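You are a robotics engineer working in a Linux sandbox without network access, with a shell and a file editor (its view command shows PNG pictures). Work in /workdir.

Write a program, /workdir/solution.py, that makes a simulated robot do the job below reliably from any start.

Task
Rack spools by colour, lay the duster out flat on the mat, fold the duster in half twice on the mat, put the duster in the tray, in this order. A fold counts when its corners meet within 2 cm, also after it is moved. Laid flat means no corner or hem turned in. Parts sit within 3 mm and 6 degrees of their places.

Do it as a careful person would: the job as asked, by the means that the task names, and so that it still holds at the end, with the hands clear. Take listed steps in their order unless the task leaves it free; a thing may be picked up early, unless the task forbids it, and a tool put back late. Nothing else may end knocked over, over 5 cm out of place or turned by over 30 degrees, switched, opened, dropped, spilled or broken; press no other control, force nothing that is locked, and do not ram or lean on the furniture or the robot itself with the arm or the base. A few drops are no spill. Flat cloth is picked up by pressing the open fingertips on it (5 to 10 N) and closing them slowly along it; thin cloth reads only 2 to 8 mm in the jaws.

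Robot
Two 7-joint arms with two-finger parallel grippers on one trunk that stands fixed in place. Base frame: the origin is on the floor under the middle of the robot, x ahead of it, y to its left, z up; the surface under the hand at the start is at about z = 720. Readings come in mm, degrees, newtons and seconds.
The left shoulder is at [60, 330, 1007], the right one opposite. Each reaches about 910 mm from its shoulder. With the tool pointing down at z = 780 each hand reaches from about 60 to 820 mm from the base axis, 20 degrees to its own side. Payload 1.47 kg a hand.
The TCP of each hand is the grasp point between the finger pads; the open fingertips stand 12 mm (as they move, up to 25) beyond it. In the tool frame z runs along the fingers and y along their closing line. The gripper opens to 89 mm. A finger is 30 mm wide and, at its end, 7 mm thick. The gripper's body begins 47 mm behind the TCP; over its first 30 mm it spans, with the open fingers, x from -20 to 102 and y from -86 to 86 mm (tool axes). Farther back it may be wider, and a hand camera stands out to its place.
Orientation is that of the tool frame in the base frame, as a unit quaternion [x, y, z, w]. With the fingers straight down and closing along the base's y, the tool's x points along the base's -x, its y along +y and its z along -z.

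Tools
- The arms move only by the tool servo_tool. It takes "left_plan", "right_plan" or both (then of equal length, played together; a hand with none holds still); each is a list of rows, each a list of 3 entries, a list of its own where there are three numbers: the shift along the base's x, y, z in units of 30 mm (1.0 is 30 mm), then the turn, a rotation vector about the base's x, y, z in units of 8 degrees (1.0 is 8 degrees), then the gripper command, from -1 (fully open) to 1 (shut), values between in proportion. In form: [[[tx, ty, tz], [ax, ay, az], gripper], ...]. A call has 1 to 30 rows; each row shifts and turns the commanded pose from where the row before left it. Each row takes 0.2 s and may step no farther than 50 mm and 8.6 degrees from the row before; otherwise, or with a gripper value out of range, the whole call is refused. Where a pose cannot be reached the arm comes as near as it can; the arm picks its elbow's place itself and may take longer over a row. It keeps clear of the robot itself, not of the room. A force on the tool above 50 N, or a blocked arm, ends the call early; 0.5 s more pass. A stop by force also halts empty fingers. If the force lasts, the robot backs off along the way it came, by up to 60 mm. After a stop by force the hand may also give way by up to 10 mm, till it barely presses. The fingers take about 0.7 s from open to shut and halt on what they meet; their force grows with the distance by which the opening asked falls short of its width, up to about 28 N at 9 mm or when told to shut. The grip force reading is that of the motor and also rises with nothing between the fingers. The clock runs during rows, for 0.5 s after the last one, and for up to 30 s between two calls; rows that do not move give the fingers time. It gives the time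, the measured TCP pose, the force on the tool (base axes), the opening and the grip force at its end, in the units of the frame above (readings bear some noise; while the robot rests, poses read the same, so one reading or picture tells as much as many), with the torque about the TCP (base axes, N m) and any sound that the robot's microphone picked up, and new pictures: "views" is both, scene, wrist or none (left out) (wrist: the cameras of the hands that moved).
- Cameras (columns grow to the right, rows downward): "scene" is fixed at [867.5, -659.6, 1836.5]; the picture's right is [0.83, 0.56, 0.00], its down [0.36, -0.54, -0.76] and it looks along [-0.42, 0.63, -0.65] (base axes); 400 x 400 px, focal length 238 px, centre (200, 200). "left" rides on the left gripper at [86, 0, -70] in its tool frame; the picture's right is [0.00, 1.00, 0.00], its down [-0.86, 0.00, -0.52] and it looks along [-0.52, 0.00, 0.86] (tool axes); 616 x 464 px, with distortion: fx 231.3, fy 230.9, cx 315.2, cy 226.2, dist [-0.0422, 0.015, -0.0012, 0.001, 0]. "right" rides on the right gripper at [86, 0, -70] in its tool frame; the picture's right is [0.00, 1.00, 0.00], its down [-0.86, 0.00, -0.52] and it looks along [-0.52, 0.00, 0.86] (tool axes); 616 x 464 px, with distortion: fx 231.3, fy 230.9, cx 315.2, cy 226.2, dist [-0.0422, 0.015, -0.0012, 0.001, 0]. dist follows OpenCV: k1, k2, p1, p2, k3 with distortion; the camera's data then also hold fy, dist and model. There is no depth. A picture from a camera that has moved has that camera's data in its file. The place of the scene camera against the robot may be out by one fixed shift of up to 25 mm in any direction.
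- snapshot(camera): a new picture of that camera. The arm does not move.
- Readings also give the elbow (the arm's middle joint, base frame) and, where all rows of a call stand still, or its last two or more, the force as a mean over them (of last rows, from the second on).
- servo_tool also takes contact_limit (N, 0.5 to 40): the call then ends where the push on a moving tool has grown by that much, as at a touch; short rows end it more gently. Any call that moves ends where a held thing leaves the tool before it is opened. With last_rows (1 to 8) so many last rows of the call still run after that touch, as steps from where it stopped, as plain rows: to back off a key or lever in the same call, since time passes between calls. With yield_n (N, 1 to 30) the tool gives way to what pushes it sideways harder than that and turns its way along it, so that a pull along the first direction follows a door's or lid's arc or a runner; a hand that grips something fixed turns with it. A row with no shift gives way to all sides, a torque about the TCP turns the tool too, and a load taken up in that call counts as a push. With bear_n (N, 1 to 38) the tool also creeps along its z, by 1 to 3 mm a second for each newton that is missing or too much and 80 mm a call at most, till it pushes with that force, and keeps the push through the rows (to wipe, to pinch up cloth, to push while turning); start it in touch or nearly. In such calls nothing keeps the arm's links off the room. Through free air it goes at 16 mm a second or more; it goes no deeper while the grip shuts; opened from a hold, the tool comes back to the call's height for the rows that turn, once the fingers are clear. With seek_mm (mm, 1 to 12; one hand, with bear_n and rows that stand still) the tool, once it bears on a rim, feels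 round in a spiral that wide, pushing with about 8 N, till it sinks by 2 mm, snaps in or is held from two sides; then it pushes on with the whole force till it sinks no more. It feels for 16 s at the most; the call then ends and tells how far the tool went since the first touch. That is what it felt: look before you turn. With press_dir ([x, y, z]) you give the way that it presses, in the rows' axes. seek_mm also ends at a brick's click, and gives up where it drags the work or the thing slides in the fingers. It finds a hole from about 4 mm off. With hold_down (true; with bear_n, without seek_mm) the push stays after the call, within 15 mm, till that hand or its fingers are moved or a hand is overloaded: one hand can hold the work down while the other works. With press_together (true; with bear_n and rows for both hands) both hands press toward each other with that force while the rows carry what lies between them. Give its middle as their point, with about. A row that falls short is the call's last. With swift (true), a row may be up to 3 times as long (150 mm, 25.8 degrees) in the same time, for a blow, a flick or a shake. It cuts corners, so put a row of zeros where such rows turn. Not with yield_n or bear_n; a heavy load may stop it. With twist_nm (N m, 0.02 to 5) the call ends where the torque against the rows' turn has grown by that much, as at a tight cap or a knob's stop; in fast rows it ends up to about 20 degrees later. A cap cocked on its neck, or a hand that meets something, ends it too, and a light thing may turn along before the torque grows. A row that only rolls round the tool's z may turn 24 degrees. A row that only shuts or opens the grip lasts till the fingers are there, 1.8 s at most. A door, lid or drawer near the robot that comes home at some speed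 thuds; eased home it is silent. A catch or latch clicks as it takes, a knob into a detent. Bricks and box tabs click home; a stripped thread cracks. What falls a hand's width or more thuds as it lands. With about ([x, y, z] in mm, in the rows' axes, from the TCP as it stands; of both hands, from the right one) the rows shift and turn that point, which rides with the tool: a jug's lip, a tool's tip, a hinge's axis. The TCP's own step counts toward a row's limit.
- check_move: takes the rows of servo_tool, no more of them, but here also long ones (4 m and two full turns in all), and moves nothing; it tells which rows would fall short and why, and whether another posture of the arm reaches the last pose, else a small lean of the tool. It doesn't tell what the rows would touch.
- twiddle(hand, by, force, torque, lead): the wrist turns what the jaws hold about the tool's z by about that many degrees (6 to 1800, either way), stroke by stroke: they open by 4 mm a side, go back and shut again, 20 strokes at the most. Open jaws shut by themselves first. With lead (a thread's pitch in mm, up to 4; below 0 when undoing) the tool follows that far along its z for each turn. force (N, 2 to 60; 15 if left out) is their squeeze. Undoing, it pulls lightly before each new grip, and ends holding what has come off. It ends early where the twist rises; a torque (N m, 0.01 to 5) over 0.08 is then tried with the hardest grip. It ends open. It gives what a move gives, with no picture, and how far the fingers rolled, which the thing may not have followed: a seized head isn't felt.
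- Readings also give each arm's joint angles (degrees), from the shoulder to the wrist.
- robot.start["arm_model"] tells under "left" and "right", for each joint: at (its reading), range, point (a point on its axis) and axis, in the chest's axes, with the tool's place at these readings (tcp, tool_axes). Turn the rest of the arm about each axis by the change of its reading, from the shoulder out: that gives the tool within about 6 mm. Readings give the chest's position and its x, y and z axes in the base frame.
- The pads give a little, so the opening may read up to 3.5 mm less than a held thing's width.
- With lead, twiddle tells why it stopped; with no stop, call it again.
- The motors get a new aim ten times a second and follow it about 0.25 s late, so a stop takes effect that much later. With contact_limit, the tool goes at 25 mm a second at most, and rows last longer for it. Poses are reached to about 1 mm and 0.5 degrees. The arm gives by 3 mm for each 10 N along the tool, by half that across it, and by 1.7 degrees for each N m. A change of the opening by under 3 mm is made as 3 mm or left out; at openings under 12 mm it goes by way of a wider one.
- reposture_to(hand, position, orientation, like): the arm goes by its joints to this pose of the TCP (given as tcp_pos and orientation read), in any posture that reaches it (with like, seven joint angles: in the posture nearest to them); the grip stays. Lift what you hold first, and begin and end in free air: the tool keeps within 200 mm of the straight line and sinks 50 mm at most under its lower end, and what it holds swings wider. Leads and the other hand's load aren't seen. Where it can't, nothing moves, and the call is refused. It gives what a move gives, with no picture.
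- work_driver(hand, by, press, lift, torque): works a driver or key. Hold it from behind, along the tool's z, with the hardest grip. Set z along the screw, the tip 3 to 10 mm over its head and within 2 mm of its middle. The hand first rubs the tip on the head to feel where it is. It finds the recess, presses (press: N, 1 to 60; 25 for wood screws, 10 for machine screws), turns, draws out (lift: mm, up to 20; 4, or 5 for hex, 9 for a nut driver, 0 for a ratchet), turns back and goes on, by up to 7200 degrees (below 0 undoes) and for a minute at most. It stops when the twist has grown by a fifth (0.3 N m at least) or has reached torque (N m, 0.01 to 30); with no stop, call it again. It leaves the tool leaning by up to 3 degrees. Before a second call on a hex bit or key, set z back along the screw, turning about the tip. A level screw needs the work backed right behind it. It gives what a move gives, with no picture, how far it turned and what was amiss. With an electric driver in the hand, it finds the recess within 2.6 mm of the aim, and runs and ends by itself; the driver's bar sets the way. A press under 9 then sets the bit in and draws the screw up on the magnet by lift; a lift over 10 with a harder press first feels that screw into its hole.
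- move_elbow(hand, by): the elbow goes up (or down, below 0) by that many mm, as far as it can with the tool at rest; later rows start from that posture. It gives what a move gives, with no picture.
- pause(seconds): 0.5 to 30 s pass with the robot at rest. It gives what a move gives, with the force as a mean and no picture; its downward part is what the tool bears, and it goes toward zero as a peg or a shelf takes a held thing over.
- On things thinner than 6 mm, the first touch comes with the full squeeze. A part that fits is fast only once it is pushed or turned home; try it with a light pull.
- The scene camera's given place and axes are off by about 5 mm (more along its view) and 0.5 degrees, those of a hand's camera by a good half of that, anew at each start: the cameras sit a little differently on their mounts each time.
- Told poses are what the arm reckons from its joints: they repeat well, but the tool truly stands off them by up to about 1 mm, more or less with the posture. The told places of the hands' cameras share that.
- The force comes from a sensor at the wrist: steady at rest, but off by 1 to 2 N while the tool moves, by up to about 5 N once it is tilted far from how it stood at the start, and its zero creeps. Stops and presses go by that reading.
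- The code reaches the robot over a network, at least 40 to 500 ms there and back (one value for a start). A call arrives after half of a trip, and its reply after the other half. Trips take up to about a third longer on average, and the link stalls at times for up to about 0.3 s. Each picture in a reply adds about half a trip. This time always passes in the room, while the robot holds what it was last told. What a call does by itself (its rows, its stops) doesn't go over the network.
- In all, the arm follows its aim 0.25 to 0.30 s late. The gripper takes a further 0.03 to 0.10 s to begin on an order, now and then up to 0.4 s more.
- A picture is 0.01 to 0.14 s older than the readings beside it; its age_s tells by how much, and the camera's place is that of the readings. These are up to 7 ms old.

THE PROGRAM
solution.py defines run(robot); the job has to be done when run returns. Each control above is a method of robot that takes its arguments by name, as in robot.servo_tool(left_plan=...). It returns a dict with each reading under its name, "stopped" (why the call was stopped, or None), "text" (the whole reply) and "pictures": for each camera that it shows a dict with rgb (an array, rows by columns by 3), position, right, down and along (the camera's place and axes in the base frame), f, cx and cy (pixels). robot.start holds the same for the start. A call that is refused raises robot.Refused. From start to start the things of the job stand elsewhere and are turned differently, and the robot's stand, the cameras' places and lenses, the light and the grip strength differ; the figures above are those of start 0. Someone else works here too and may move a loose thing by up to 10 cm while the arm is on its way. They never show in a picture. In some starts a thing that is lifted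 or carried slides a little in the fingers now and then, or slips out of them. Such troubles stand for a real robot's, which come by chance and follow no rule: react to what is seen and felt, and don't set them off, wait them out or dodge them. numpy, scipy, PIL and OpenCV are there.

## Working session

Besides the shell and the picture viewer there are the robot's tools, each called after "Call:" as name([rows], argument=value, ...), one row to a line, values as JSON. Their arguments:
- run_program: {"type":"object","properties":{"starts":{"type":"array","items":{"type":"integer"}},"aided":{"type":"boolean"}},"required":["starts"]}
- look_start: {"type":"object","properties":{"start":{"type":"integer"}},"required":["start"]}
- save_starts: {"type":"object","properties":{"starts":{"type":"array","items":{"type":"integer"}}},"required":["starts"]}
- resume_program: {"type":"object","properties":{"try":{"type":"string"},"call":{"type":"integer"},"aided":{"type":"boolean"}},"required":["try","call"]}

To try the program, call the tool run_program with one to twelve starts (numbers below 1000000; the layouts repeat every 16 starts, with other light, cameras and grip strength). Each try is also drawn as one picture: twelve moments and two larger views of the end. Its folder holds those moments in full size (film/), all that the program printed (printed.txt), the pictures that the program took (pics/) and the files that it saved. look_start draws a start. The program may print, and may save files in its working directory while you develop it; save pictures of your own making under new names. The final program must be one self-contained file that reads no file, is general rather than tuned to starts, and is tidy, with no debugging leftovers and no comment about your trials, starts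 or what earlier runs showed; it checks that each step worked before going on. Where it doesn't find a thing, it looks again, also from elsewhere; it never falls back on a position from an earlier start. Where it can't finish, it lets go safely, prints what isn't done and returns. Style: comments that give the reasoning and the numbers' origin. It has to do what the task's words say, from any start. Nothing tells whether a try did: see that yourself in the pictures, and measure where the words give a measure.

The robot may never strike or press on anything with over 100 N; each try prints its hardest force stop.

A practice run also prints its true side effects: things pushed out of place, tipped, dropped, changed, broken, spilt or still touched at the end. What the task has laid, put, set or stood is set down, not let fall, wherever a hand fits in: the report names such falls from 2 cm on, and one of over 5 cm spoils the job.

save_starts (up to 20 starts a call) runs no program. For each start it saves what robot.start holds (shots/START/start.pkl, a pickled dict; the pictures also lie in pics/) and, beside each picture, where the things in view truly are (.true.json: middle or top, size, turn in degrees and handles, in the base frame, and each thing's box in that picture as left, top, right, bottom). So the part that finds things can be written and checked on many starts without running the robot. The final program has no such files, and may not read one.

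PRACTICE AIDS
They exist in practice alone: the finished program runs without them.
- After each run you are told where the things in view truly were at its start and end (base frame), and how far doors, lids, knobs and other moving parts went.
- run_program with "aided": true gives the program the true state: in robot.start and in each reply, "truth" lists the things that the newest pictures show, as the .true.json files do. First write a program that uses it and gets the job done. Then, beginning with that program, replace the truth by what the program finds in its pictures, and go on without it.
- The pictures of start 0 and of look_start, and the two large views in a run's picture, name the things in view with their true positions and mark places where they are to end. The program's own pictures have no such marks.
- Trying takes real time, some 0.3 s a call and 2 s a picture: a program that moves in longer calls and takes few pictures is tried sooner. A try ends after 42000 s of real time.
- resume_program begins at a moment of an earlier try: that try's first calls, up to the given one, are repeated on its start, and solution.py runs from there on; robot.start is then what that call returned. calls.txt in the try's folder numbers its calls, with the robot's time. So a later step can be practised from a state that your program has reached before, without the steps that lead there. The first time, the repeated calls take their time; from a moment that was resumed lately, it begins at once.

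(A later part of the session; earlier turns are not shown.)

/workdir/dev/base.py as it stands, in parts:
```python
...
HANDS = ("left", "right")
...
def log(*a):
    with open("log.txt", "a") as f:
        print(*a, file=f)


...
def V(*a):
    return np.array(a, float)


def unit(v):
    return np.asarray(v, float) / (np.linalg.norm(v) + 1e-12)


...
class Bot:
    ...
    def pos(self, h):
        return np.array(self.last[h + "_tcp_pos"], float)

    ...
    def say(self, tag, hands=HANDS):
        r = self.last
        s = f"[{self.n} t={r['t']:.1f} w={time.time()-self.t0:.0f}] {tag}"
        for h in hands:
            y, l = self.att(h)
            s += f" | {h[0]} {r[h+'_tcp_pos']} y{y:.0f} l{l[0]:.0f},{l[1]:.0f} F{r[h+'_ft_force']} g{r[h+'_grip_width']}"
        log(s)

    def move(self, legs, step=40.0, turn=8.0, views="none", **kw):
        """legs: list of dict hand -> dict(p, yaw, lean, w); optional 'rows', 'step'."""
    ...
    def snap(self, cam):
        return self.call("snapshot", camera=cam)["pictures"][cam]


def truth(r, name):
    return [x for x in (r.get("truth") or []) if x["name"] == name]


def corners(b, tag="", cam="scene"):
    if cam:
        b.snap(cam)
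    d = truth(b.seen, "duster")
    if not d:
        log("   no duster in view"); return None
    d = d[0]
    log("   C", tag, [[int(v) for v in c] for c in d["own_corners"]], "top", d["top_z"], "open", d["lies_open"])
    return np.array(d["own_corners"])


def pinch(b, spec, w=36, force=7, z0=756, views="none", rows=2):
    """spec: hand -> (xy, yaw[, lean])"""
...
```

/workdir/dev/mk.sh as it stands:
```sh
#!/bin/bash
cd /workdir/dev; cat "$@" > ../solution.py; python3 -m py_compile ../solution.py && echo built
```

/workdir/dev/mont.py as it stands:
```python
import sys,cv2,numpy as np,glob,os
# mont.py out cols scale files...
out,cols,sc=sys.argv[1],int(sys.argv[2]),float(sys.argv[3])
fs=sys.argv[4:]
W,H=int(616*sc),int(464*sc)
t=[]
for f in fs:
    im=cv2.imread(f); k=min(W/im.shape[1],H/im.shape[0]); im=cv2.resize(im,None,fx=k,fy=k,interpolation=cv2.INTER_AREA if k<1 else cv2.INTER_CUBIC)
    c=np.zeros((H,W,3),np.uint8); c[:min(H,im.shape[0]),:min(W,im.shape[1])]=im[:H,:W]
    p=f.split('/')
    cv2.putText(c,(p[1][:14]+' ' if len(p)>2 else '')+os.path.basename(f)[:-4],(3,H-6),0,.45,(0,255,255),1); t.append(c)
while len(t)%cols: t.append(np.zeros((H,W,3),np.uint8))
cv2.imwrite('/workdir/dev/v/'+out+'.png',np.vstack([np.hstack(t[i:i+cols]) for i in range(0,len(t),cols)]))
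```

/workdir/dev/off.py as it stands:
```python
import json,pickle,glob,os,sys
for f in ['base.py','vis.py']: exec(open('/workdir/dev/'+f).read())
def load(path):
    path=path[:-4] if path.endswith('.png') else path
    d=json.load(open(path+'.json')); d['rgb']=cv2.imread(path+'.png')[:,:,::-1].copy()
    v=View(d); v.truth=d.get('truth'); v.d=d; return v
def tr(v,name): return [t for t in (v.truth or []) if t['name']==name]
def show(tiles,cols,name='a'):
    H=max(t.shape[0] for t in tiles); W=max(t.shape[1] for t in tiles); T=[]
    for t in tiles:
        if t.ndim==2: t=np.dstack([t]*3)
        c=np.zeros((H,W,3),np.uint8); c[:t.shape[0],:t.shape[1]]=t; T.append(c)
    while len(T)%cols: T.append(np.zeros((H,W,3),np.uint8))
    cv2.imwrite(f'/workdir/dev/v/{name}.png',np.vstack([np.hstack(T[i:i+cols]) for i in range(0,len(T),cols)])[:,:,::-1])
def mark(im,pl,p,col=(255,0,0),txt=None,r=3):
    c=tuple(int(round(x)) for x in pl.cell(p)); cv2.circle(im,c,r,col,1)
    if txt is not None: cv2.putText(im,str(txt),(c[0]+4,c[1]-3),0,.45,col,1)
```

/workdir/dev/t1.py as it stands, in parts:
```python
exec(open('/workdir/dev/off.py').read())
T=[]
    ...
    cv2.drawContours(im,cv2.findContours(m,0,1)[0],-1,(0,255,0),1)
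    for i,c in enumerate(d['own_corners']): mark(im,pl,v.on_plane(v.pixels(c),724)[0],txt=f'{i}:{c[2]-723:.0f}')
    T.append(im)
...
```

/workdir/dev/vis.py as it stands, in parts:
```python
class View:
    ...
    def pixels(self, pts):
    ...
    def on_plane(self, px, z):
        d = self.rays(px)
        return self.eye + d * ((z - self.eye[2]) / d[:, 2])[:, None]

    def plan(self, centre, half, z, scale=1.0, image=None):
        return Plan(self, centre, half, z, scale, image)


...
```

Call:
resume_program(try="005_start0", call=26, aided=true)

```text
start 0: the program ran to its end; ended at 114 s after 27 calls; force stops 0; side effects: none; picture: runs/007_start0/film.png
truly, at the start (base frame, mm): spool middle [555.0, -374.0, 746.0], turned -101.0 degrees; spool middle [434.0, -334.0, 746.0], turned -98.0 degrees; spool middle [573.0, -455.0, 746.0], turned 7.0 degrees; spool middle [548.0, -297.0, 746.0], turned 128.0 degrees; spool middle [487.0, -427.0, 746.0], turned 179.0 degrees; spool middle [679.0, -333.0, 746.0], turned 95.0 degrees; duster middle [516.0, 349.0, 737.0], its own corners [[547.0, 467.0, 721.0], [516.0, 372.0, 720.0], [438.0, 277.0, 721.0], [550.0, 338.0, 721.0]], 26% lying open; mat top [600.0, 25.0, 723.0], turned -90.0 degrees; duster tray top [730.0, 350.0, 724.0], turned -90.0 degrees; spool rack middle [605.0, -205.0, 749.0], turned -90.0 degrees
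truly, at the end (base frame, mm): spool middle [555.0, -374.0, 746.0], turned -101.0 degrees; spool middle [434.0, -334.0, 746.0], turned -98.0 degrees; spool middle [573.0, -455.0, 746.0], turned 7.0 degrees; spool middle [548.0, -297.0, 746.0], turned 128.0 degrees; spool middle [487.0, -427.0, 746.0], turned 179.0 degrees; spool middle [679.0, -333.0, 746.0], turned 95.0 degrees; duster middle [510.0, 39.0, 728.0], its own corners [[501.0, 240.0, 728.0], [617.0, -3.0, 724.0], [446.0, -143.0, 735.0], [624.0, 49.0, 728.0]], 47% lying open; mat top [600.0, 25.0, 723.0], turned -90.0 degrees; duster tray top [730.0, 350.0, 724.0], turned -90.0 degrees; spool rack middle [605.0, -205.0, 749.0], turned -90.0 degrees; tray middle [730.0, 350.0, 731.0], turned -90.0 degrees
   C before f8 [[426, 240, 727], [614, 31, 724], [444, -137, 737], [613, 51, 724]] top 760.0 open 0.48
[5 t=73.5 w=6] touch | l [599.9, 40.9, 738.2] y0 l-0,0 F[-0.5, 0.0, 1.1] g84.0
[6 t=77.5 w=17] shut | l [602.6, 43.9, 748.5] y0 l0,0 F[-0.2, 3.9, 8.4] g2.1
[7 t=79.9 w=24] up | l [598.9, 40.8, 794.2] y0 l0,0 F[-0.3, 0.0, -0.4] g2.1
   C lifted [[486, 242, 727], [589, 40, 771], [447, -141, 736], [596, 40, 802]] top 805.0 open 0.43
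   C before f8 [[484, 243, 728], [604, 24, 728], [447, -141, 736], [616, 37, 730]] top 751.0 open 0.47
[14 t=89.3 w=39] touch | l [601.2, 30.6, 742.7] y0 l-0,0 F[0.1, 0.1, 0.2] g70.0
[15 t=92.2 w=48] shut | l [604.8, 32.9, 748.7] y-0 l0,1 F[0.2, 4.0, 8.2] g2.1
[16 t=93.8 w=53] up | l [600.9, 29.9, 793.9] y-0 l-0,0 F[0.1, 0.1, -0.4] g2.1
   C lifted [[503, 239, 726], [593, 30, 769], [444, -142, 736], [610, 29, 797]] top 807.0 open 0.44
   C before f25 [[503, 239, 726], [608, 2, 724], [446, -142, 735], [620, 36, 731]] top 753.0 open 0.47
[23 t=102.7 w=69] touch | l [585.3, 19.1, 749.5] y-0 l-0,0 F[-0.1, 0.1, 1.2] g36.4
[24 t=109.4 w=93] shut | l [591.0, 17.5, 749.6] y-0 l1,-0 F[-2.7, 3.5, 24.6] g3.8
[25 t=111.1 w=98] up | l [584.2, 19.7, 781.5] y-0 l-0,0 F[0.0, 0.3, -0.1] g1.8
   C lifted [[502, 240, 727], [617, -2, 724], [445, -143, 736], [622, 18, 761]] top 767.0 open 0.47
```

```bash
cd /workdir; python3 dev/mont.py a 4 0.6 runs/007_start0/p*.png
```

```text
(no output)
```

View /workdir/dev/v/a.png

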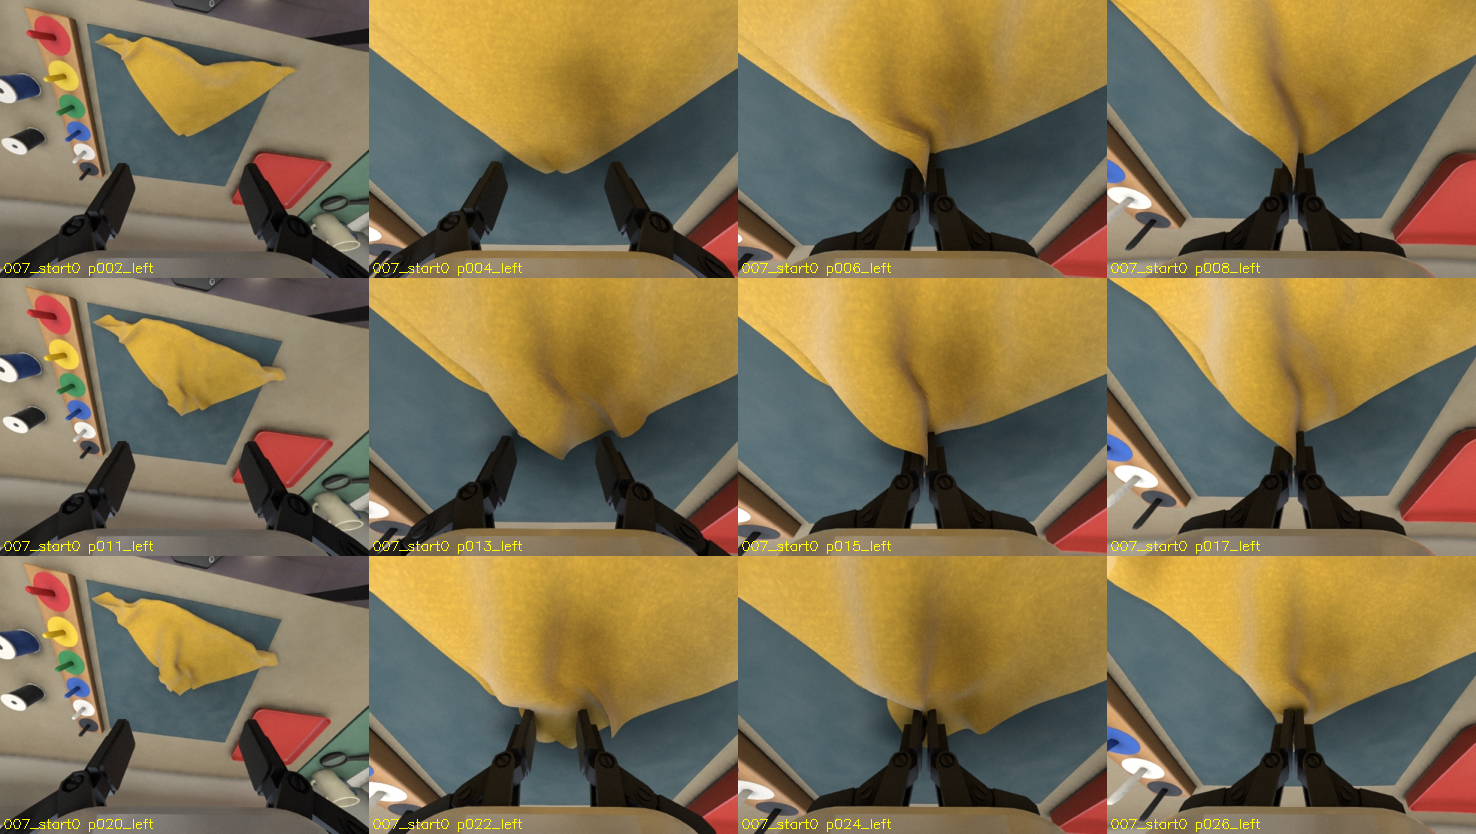

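```bash
cd /workdir; cat > dev/e7.py <<'EOF'
def run(robot):
    b = Bot(robot)
    L, R = "left", "right"
    mat = V(600, 25)
    b.move([{R: dict(w=40)}, {R: dict(z=900)}], step=30)
    b.move({R: dict(p=V(560, 0, 950), w=89, yaw=-270)}, step=100, turn=20, swift=True)
    cs = corners(b, "tri", R)
    ctr = np.array(truth(b.seen, "duster")[0]["centre"])
    tip = cs[3][:2]
    pinch(b, {R: (tip + V(-28, -3), 0 - 10)}, w=30)
    b.move([{R: dict(z=800), L: dict(z=800), "step": 15}, {L: dict(p=V(440, mat[1] + 105, 1060), yaw=90, auto=1), R: dict(p=V(440, mat[1] - 105, 1060), yaw=-90, auto=1)}], step=30); b.say("both")
    for k in range(8):
        b.move([{L: dict(d=V(0, 4, 0)), R: dict(d=V(0, -4, 0))}, {L: {}, R: {}, "rows": 3}]); b.say(f"stretch {np.linalg.norm(b.pos(L)-b.pos(R)):.0f}")
        if b.last["right_ft_force"][1] - b.last["left_ft_force"][1] > 2.5:
            break
    corners(b, "taut", "scene"); b.snap(R); b.snap(L)
    yl, yr = b.pos(L)[1] - 2, b.pos(R)[1] + 2
    legs = []
    for a in np.radians(np.arange(0, 91, 15)):
        x, z = 420 + 290 * np.sin(a), 752 + 262 * np.cos(a) * (1 - 0.25 * np.sin(2 * a))
        legs.append({L: dict(p=V(x, yl, z), yaw=90 - 45 * a / 1.57, auto=1), R: dict(p=V(x, yr, z), yaw=-90 + 45 * a / 1.57, auto=1)})
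    b.move(legs, step=20); b.say("laid")
    corners(b, "laid", "scene"); b.snap(R); b.snap(L)
    b.move([{L: {}, R: {}, "rows": 3}, {L: dict(w=32), R: dict(w=32), "rows": 2}], bear_n=3); b.say("unpinch")
    b.move([{L: dict(z=850), R: dict(z=850)}], step=30, views="wrist")
    b.move([{L: dict(p=V(mat[0]-40, mat[1], 1020), yaw=0, w=89, auto=1), R: dict(p=V(mat[0]-100, mat[1]-400, 1000), yaw=-90, w=89)}], step=100, turn=20, swift=True)
    corners(b, "end", L)
    print(open("log.txt").read())
EOF
dev/mk.sh base.py vis.py e7.py
```

```text
built
```

Call:
resume_program(try="005_start0", call=24, aided=true)

```text
start 0: the program ran to its end; ended at 106 s after 27 calls; force stops 0; side effects: none; picture: runs/008_start0/film.png
truly, at the start (base frame, mm): spool middle [555.0, -374.0, 746.0], turned -101.0 degrees; spool middle [434.0, -334.0, 746.0], turned -98.0 degrees; spool middle [573.0, -455.0, 746.0], turned 7.0 degrees; spool middle [548.0, -297.0, 746.0], turned 128.0 degrees; spool middle [487.0, -427.0, 746.0], turned 179.0 degrees; spool middle [679.0, -333.0, 746.0], turned 95.0 degrees; duster middle [516.0, 349.0, 737.0], its own corners [[547.0, 467.0, 721.0], [516.0, 372.0, 720.0], [438.0, 277.0, 721.0], [550.0, 338.0, 721.0]], 26% lying open; mat top [600.0, 25.0, 723.0], turned -90.0 degrees; duster tray top [730.0, 350.0, 724.0], turned -90.0 degrees; spool rack middle [605.0, -205.0, 749.0], turned -90.0 degrees
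truly, at the end (base frame, mm): spool middle [555.0, -374.0, 746.0], turned -101.0 degrees; spool middle [434.0, -334.0, 746.0], turned -98.0 degrees; spool middle [573.0, -455.0, 746.0], turned 7.0 degrees; spool middle [548.0, -297.0, 746.0], turned 128.0 degrees; spool middle [487.0, -427.0, 746.0], turned 179.0 degrees; spool middle [679.0, -333.0, 746.0], turned 95.0 degrees; duster middle [525.0, 127.0, 732.0], its own corners [[728.0, 168.0, 728.0], [502.0, 110.0, 724.0], [353.0, 72.0, 717.0], [530.0, 115.0, 728.0]], 31% lying open; mat top [600.0, 25.0, 723.0], turned -90.0 degrees; duster tray top [730.0, 350.0, 724.0], turned -90.0 degrees; spool rack middle [605.0, -205.0, 749.0], turned -90.0 degrees
   C tri [[440, 239, 738], [614, 31, 724], [444, -137, 737], [613, 51, 724]] top 762.0 open 0.48
[6 t=72.8 w=34] touch | r [584.3, 47.9, 750.5] y-10 l-0,-0 F[0.6, 0.2, 0.6] g29.7
[7 t=75.4 w=43] shut | r [585.1, 48.8, 749.7] y-10 l-0,0 F[-0.1, 0.6, 6.2] g0.0
[8 t=79.1 w=55] both | l [439.4, 130.3, 1060.7] y90 l0,-0 F[0.3, 1.6, -0.1] g2.4 | r [438.5, -81.8, 1053.7] y-90 l-0,0 F[-0.4, -1.4, -1.2] g0.0
[9 t=80.6 w=59] stretch 219 | l [439.6, 134.1, 1059.9] y90 l0,0 F[-0.2, -0.3, -0.3] g2.4 | r [439.2, -84.9, 1054.7] y-90 l-1,-0 F[0.1, 0.3, 0.1] g0.0
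[10 t=82.2 w=63] stretch 227 | l [439.4, 138.2, 1059.4] y90 l0,0 F[-0.1, 0.0, -0.3] g2.4 | r [439.1, -88.6, 1054.9] y-90 l-1,-0 F[0.5, 0.3, -0.3] g0.0
[11 t=83.7 w=66] stretch 235 | l [439.7, 142.3, 1059.4] y90 l0,0 F[-0.2, -0.2, -0.4] g2.4 | r [439.1, -92.5, 1054.7] y-90 l-1,-0 F[0.5, 0.4, -0.1] g0.0
[12 t=85.2 w=70] stretch 243 | l [439.6, 146.3, 1059.5] y90 l0,0 F[-0.2, 0.1, -0.5] g2.4 | r [439.3, -96.5, 1054.6] y-90 l-1,-0 F[0.0, 0.3, -0.1] g0.0
[13 t=86.7 w=74] stretch 251 | l [439.6, 150.3, 1059.6] y90 l0,0 F[-0.1, 0.1, -0.5] g2.4 | r [439.2, -100.2, 1054.6] y-90 l-1,-0 F[0.6, 0.3, 0.0] g0.0
[14 t=88.2 w=78] stretch 259 | l [439.6, 154.2, 1059.5] y90 l0,0 F[0.0, 0.1, -0.6] g2.4 | r [439.1, -104.4, 1054.8] y-90 l-1,-0 F[0.1, 0.5, 0.1] g0.0
[15 t=89.8 w=81] stretch 267 | l [439.8, 158.0, 1059.3] y90 l0,0 F[0.0, -0.2, -0.5] g2.4 | r [439.5, -108.6, 1054.6] y-90 l-1,-0 F[0.0, 0.4, -0.2] g0.0
[16 t=91.3 w=85] stretch 275 | l [439.7, 162.1, 1059.3] y90 l0,0 F[0.0, 0.0, -0.5] g2.4 | r [439.3, -112.7, 1054.8] y-90 l-1,-0 F[0.4, 0.6, -0.3] g0.0
   C taut [[440, 183, 1042], [492, 140, 796], [394, 40, 721], [491, 146, 811]] top 1047.0 open 0.1
[20 t=98.4 w=108] laid | l [710.1, 160.1, 752.9] y45 l-0,-0 F[0.2, 0.0, 0.1] g2.4 | r [710.5, -110.9, 751.7] y-45 l0,0 F[0.2, 0.3, -0.1] g0.0
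   C laid [[724, 175, 735], [502, 110, 724], [352, 73, 716], [530, 115, 728]] top 749.0 open 0.31
[24 t=101.4 w=118] unpinch | l [709.6, 160.6, 749.0] y45 l-0,-0 F[0.0, 0.5, 0.6] g31.8 | r [711.3, -110.0, 748.1] y-45 l0,0 F[0.8, 1.0, 2.7] g31.5
   C end [[728, 168, 728], [502, 110, 724], [353, 72, 717], [530, 115, 728]] top 750.0 open 0.31
```

```bash
cd /workdir; python3 dev/mont.py a 4 0.6 runs/008_start0/p*.png; tail -3 runs/008_start0/calls.txt
```

```text
49 103.1 s servo_tool
50 105.8 s servo_tool
51 105.9 s snapshot
```

View /workdir/dev/v/a.png

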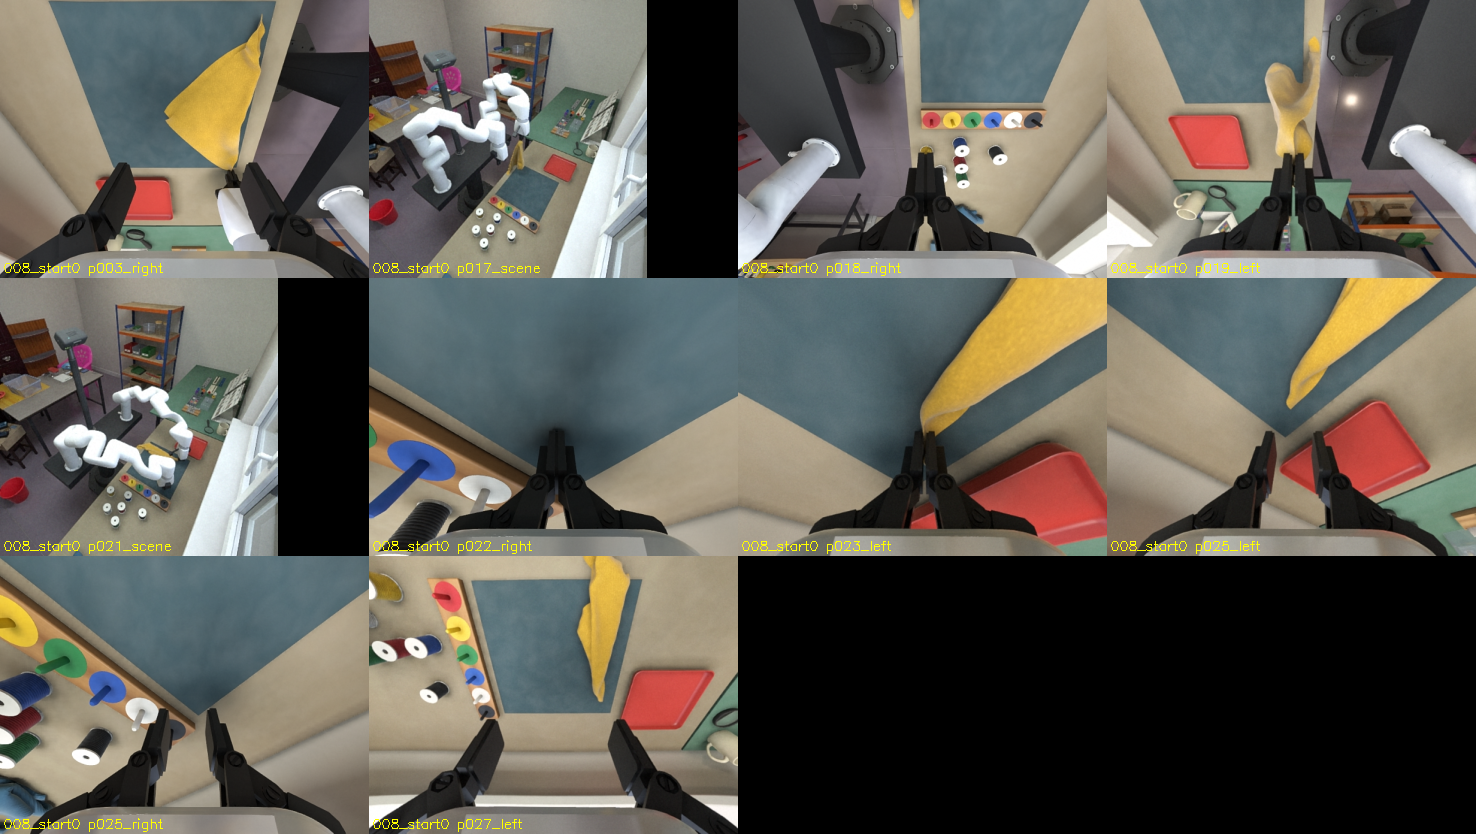

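```bash
cd /workdir; python3 - <<'EOF'
s=open('dev/e7.py').read()
s=s.replace('''    pinch(b, {R: (tip + V(-28, -3), 0 - 10)}, w=30)
''','''    for w, ins in [(40, 28), (46, 32), (52, 36)]:
        pinch(b, {R: (tip + V(-ins, -3), 0 - 5)}, w=w)
        if b.last["right_grip_width"] > 1.4:
            break
''')
open('dev/e7.py','w').write(s)
EOF
dev/mk.sh base.py vis.py e7.py
```

```text
built
```

Call:
resume_program(try="005_start0", call=24, aided=true)

```text
start 0: the program ran to its end; ended at 101 s after 20 calls; force stops 0; side effects: none; picture: runs/009_start0/film.png
truly, at the start (base frame, mm): spool middle [555.0, -374.0, 746.0], turned -101.0 degrees; spool middle [434.0, -334.0, 746.0], turned -98.0 degrees; spool middle [573.0, -455.0, 746.0], turned 7.0 degrees; spool middle [548.0, -297.0, 746.0], turned 128.0 degrees; spool middle [487.0, -427.0, 746.0], turned 179.0 degrees; spool middle [679.0, -333.0, 746.0], turned 95.0 degrees; duster middle [516.0, 349.0, 737.0], its own corners [[547.0, 467.0, 721.0], [516.0, 372.0, 720.0], [438.0, 277.0, 721.0], [550.0, 338.0, 721.0]], 26% lying open; mat top [600.0, 25.0, 723.0], turned -90.0 degrees; duster tray top [730.0, 350.0, 724.0], turned -90.0 degrees; spool rack middle [605.0, -205.0, 749.0], turned -90.0 degrees
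truly, at the end (base frame, mm): spool middle [555.0, -374.0, 746.0], turned -101.0 degrees; spool middle [434.0, -334.0, 746.0], turned -98.0 degrees; spool middle [573.0, -455.0, 746.0], turned 7.0 degrees; spool middle [548.0, -297.0, 746.0], turned 128.0 degrees; spool middle [487.0, -427.0, 746.0], turned 179.0 degrees; spool middle [679.0, -333.0, 746.0], turned 95.0 degrees; duster middle [594.0, 12.0, 730.0], its own corners [[726.0, 149.0, 729.0], [503.0, 106.0, 731.0], [482.0, -124.0, 724.0], [731.0, -102.0, 730.0]], 70% lying open; mat top [600.0, 25.0, 723.0], turned -90.0 degrees; duster tray top [730.0, 350.0, 724.0], turned -90.0 degrees; spool rack middle [605.0, -205.0, 749.0], turned -90.0 degrees
   C tri [[440, 239, 738], [614, 31, 724], [444, -137, 737], [613, 51, 724]] top 762.0 open 0.48
[6 t=72.9 w=39] touch | r [585.4, 49.2, 749.8] y-5 l-0,-0 F[0.5, -0.1, 1.1] g39.5
[7 t=79.6 w=66] shut | r [585.2, 51.1, 749.9] y-5 l0,0 F[0.3, 2.0, 6.3] g2.4
[8 t=84.2 w=81] both | l [440.3, 130.3, 1059.2] y90 l-0,-0 F[-0.7, -0.8, 0.6] g2.4 | r [439.5, -82.3, 1054.1] y-90 l-1,0 F[0.7, 1.3, -1.0] g2.1
[9 t=85.7 w=86] stretch 219 | l [439.5, 134.2, 1058.6] y90 l-0,0 F[-0.1, -3.4, -0.4] g2.4 | r [439.8, -85.0, 1054.9] y-90 l-1,1 F[0.1, 3.7, 0.2] g2.1
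   C taut [[439, 155, 1041], [445, 140, 802], [429, -116, 788], [440, -113, 1038]] top 1046.0 open 0.17
[13 t=93.4 w=112] laid | l [710.7, 132.5, 754.0] y45 l0,-0 F[0.1, -0.3, -0.1] g2.4 | r [710.7, -84.4, 752.5] y-45 l0,-0 F[0.2, 0.3, 0.0] g2.1
   C laid [[725, 147, 736], [503, 106, 731], [469, -106, 724], [730, -104, 736]] top 761.0 open 0.67
[17 t=96.4 w=123] unpinch | l [710.8, 131.4, 749.0] y45 l-0,-0 F[-0.7, -0.4, 2.1] g31.8 | r [709.9, -84.7, 749.9] y-45 l0,-0 F[-0.1, -0.9, 1.5] g31.5
   C end [[726, 149, 729], [503, 106, 731], [482, -124, 724], [731, -102, 730]] top 757.0 open 0.7
```

```bash
cd /workdir; python3 dev/mont.py a 3 0.7 $(ls runs/009_start0/p*.png | grep -v scene | tail -7); tail -3 runs/009_start0/calls.txt
```

```text
42 98.1 s servo_tool
43 100.8 s servo_tool
44 101.0 s snapshot
```

View /workdir/dev/v/a.png

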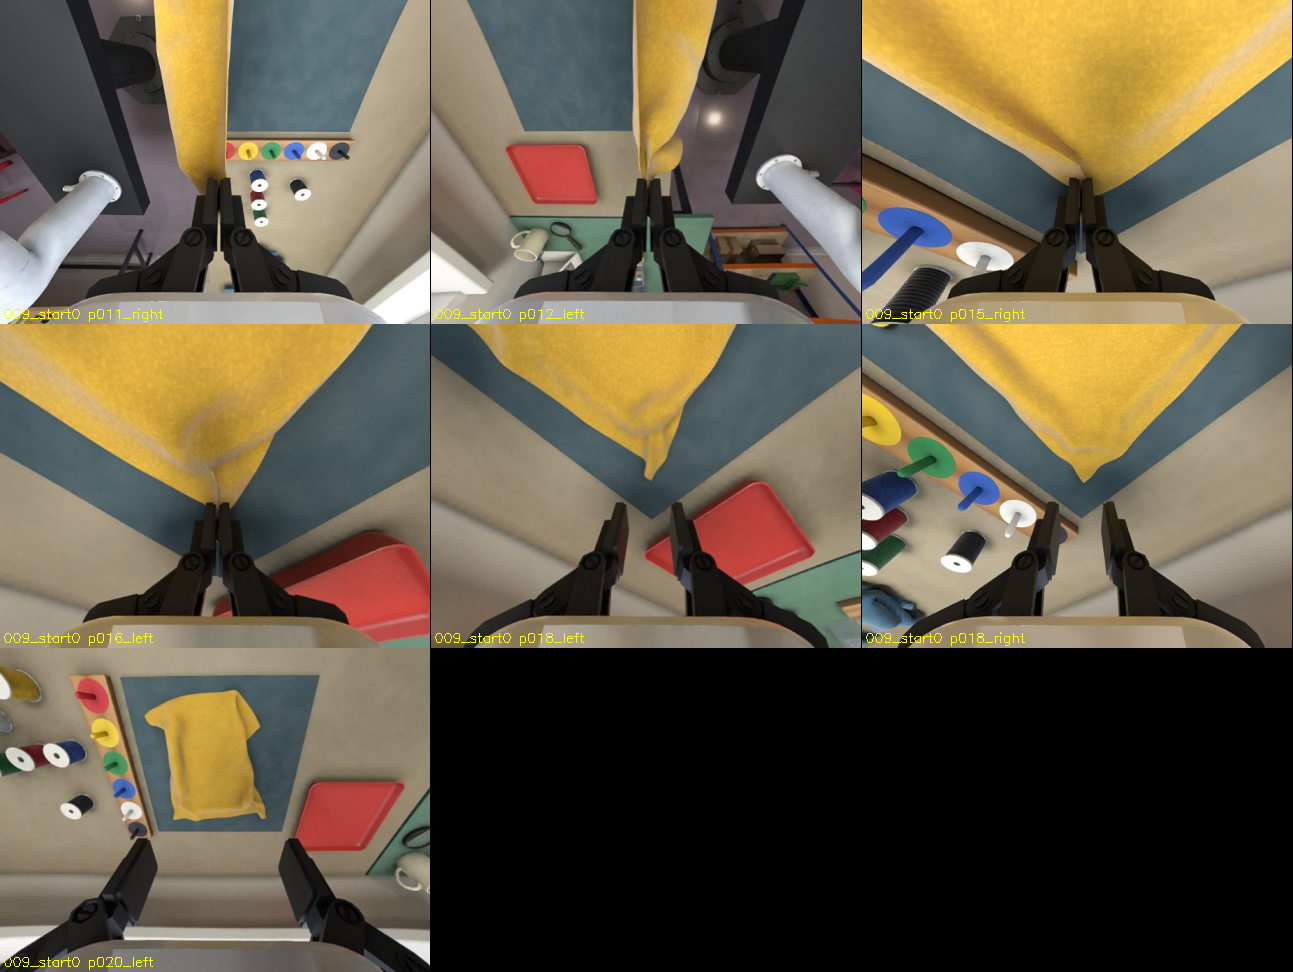

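```bash
cd /workdir; cat > dev/top.py <<'EOF'
exec(open('/workdir/dev/off.py').read())
# top.py cols scale half files
cols,sc,half=int(sys.argv[1]),float(sys.argv[2]),float(sys.argv[3])
T=[]
for f in sys.argv[4:]:
    v=load(f); d=tr(v,'duster')
    if not d: continue
    d=d[0]
    pl=v.plan(d['centre'],half,724,sc); im=pl.rgb.copy()
    for i,c in enumerate(d['own_corners']): mark(im,pl,v.on_plane(v.pixels(c),724)[0],txt=f'{i}:{c[2]-723:.0f}')
    cv2.putText(im,f.split('/')[-2][:14]+' '+os.path.basename(f)[:4]+f" {d['lies_open']} top{d['top_z']:.0f}",(3,im.shape[0]-6),0,.45,(255,255,255),1)
    T.append(im)
show(T,cols)
EOF
python3 dev/top.py 2 0.5 180 runs/009_start0/p020_left.png runs/009_start0/p018_right.png
```

```text
(no output)
```

View /workdir/dev/v/a.png

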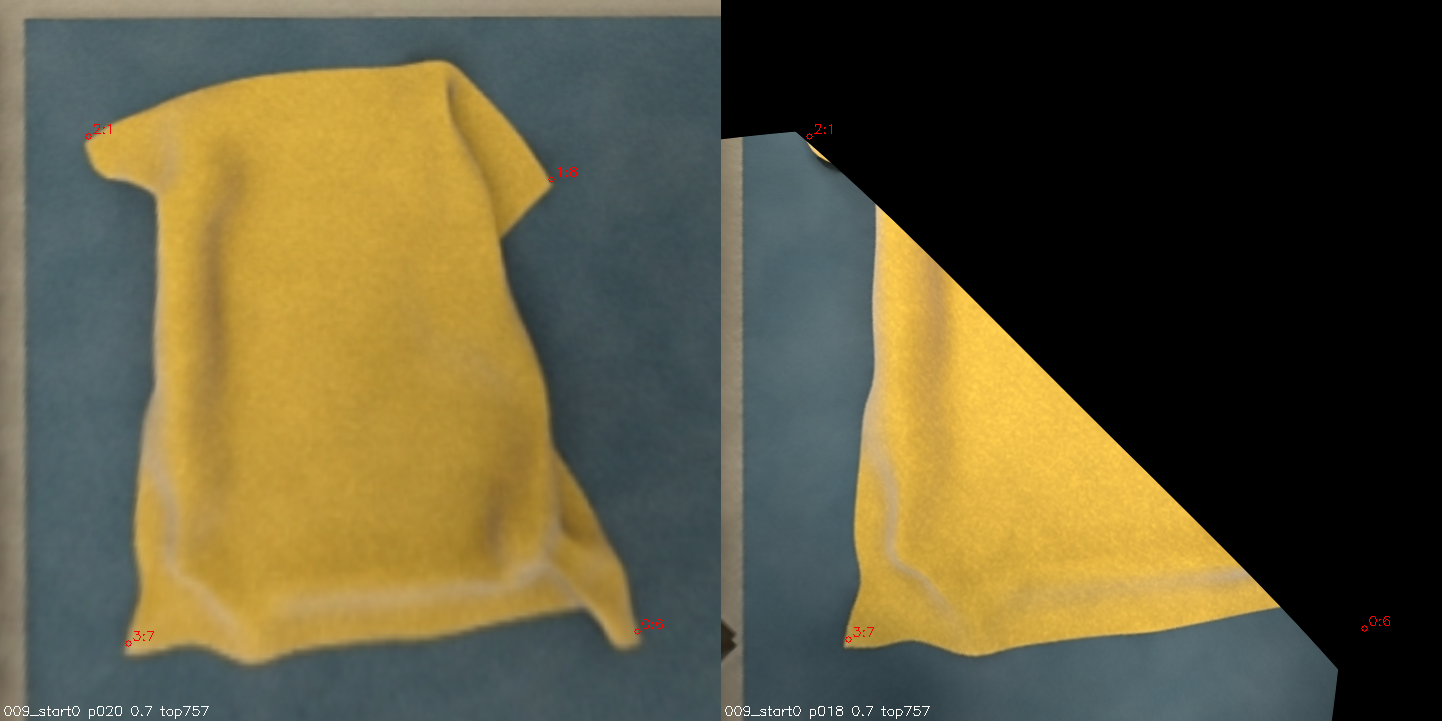

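```bash
cd /workdir; cat >> dev/base.py <<'EOF'


def stretch(b, limit=2.0, step=3.0, most=14):
    L, R = HANDS
    u = unit(b.pos(L) - b.pos(R)) * [1, 1, 0]
    for k in range(most):
        b.move([{L: dict(d=u * step), R: dict(d=-u * step)}, {L: {}, R: {}, "rows": 2}])
        f = (np.array(b.last["right_ft_force"]) - b.last["left_ft_force"]) @ u / 2
        log(f"   span {np.linalg.norm(b.pos(L)-b.pos(R)):.0f} f {f:.1f}")
        if f > limit:
            break
EOF
cat > dev/e8.py <<'EOF'
def run(robot):
    b = Bot(robot)
    L, R = "left", "right"
    mat = V(600, 25)
    cs = corners(b, "start", L)
    A, D = cs[0][:2], cs[3][:2]
    pinch(b, {L: (A + V(-29, -20), 90), R: (D + V(-29, 16), -90)}, w=42, z0=765, views="wrist")
    b.move([{R: dict(z=800), L: dict(z=800), "step": 15}, {L: dict(p=V(440, mat[1] + 107, 1050), auto=1), R: dict(p=V(440, mat[1] - 107, 1050), auto=1)}], step=30); b.say("both")
    stretch(b, 1.2)
    corners(b, "taut", "scene"); b.snap(R); b.snap(L)
    yl, yr = b.pos(L)[1] - 1, b.pos(R)[1] + 1
    legs = []
    for a in np.radians(np.arange(0, 91, 15)):
        x, z = 430 + 290 * np.sin(a), 775 + 240 * np.cos(a) * (1 - 0.25 * np.sin(2 * a))
        legs.append({L: dict(p=V(x, yl, z)), R: dict(p=V(x, yr, z))})
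    legs.append({L: dict(p=V(x - 12, yl, 752)), R: dict(p=V(x - 12, yr, 752)), "step": 10})
    b.move(legs, step=20); b.say("laid")
    corners(b, "laid", "scene"); b.snap(R); b.snap(L)
    b.move([{L: {}, R: {}, "rows": 3}, {L: dict(w=42), R: dict(w=42), "rows": 2}], bear_n=3); b.say("unpinch")
    b.move([{L: dict(z=850), R: dict(z=850)}], step=30, views="wrist")
    b.move([{L: dict(p=V(mat[0]-40, mat[1], 1020), yaw=0, w=89, auto=1), R: dict(p=V(mat[0]-100, mat[1]-400, 1000), yaw=-90, w=89)}], step=100, turn=20, swift=True)
    corners(b, "end", L)
    print(open("log.txt").read())
EOF
dev/mk.sh base.py vis.py e8.py
```

```text
built
```

Call:
resume_program(try="009_start0", call=43, aided=true)

```text
start 0: the program ran to its end; ended at 157 s after 33 calls; force stops 0; side effects: none; picture: runs/010_start0/film.png
truly, at the start (base frame, mm): spool middle [555.0, -374.0, 746.0], turned -101.0 degrees; spool middle [434.0, -334.0, 746.0], turned -98.0 degrees; spool middle [573.0, -455.0, 746.0], turned 7.0 degrees; spool middle [548.0, -297.0, 746.0], turned 128.0 degrees; spool middle [487.0, -427.0, 746.0], turned 179.0 degrees; spool middle [679.0, -333.0, 746.0], turned 95.0 degrees; duster middle [516.0, 349.0, 737.0], its own corners [[547.0, 467.0, 721.0], [516.0, 372.0, 720.0], [438.0, 277.0, 721.0], [550.0, 338.0, 721.0]], 26% lying open; mat top [600.0, 25.0, 723.0], turned -90.0 degrees; duster tray top [730.0, 350.0, 724.0], turned -90.0 degrees; spool rack middle [605.0, -205.0, 749.0], turned -90.0 degrees
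truly, at the end (base frame, mm): spool middle [555.0, -374.0, 746.0], turned -101.0 degrees; spool middle [434.0, -334.0, 746.0], turned -98.0 degrees; spool middle [573.0, -455.0, 746.0], turned 7.0 degrees; spool middle [548.0, -297.0, 746.0], turned 128.0 degrees; spool middle [487.0, -427.0, 746.0], turned 179.0 degrees; spool middle [679.0, -333.0, 746.0], turned 95.0 degrees; duster middle [571.0, -98.0, 736.0], its own corners [[560.0, -98.0, 724.0], [396.0, -102.0, 725.0], [530.0, -131.0, 723.0], [740.0, -135.0, 724.0]], 49% lying open; mat top [600.0, 25.0, 723.0], turned -90.0 degrees; duster tray top [730.0, 350.0, 724.0], turned -90.0 degrees; spool rack middle [605.0, -205.0, 749.0], turned -90.0 degrees
   C start [[726, 149, 729], [503, 106, 731], [482, -124, 724], [731, -102, 730]] top 757.0 open 0.7
[4 t=106.6 w=6] touch | l [697.1, 128.1, 762.4] y90 l-0,-0 F[-0.4, 0.7, 0.6] g42.0
[5 t=114.0 w=25] shut | l [698.8, 128.8, 749.1] y90 l0,-0 F[-1.5, 0.8, 6.7] g1.0
[6 t=115.8 w=30] touch | r [701.2, -87.4, 749.2] y-90 l-0,-0 F[0.2, 0.2, 0.0] g42.0
[7 t=118.7 w=40] shut | r [703.1, -86.2, 749.5] y-90 l0,0 F[-0.2, -0.7, 6.5] g2.1
[8 t=123.8 w=54] both | l [438.4, 129.7, 1050.6] y90 l0,0 F[0.2, -0.1, -0.2] g0.0 | r [438.4, -83.2, 1043.1] y-90 l-0,-0 F[0.3, 0.3, -0.4] g2.1
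   span 218 f 0.1
   span 224 f 0.1
   span 231 f 0.2
   span 236 f 0.3
   span 243 f 0.2
   span 248 f 0.3
   span 254 f 0.3
   span 261 f 0.2
   span 266 f 0.2
   span 273 f 0.3
   span 279 f 0.5
   span 284 f 0.2
   span 290 f 0.3
   span 297 f 0.3
   C taut [[487, -122, 807], [365, -90, 692], [478, -180, 790], [443, -141, 999]] top 1031.0 open 0.2
[26 t=149.7 w=125] laid | l [708.2, 170.8, 752.7] y90 l0,0 F[0.1, -0.3, -0.4] g0.0 | r [707.7, -124.7, 752.7] y-90 l-0,-0 F[0.5, 0.4, -0.6] g2.1
   C laid [[560, -98, 724], [396, -102, 725], [530, -131, 723], [725, -139, 724]] top 763.0 open 0.49
[30 t=152.6 w=135] unpinch | l [708.6, 170.7, 746.9] y90 l0,0 F[0.8, 0.9, 3.0] g42.3 | r [707.3, -124.1, 748.8] y-90 l-0,-0 F[0.7, 0.4, 0.5] g42.0
   C end [[560, -98, 724], [396, -102, 725], [530, -131, 723], [740, -135, 724]] top 763.0 open 0.49
```

```bash
cd /workdir; python3 dev/mont.py a 4 0.62 $(ls runs/010_start0/p*.png | grep -v scene | tail -11); tail -2 runs/010_start0/calls.txt
```

```text
75 156.8 s servo_tool
76 157.0 s snapshot
```

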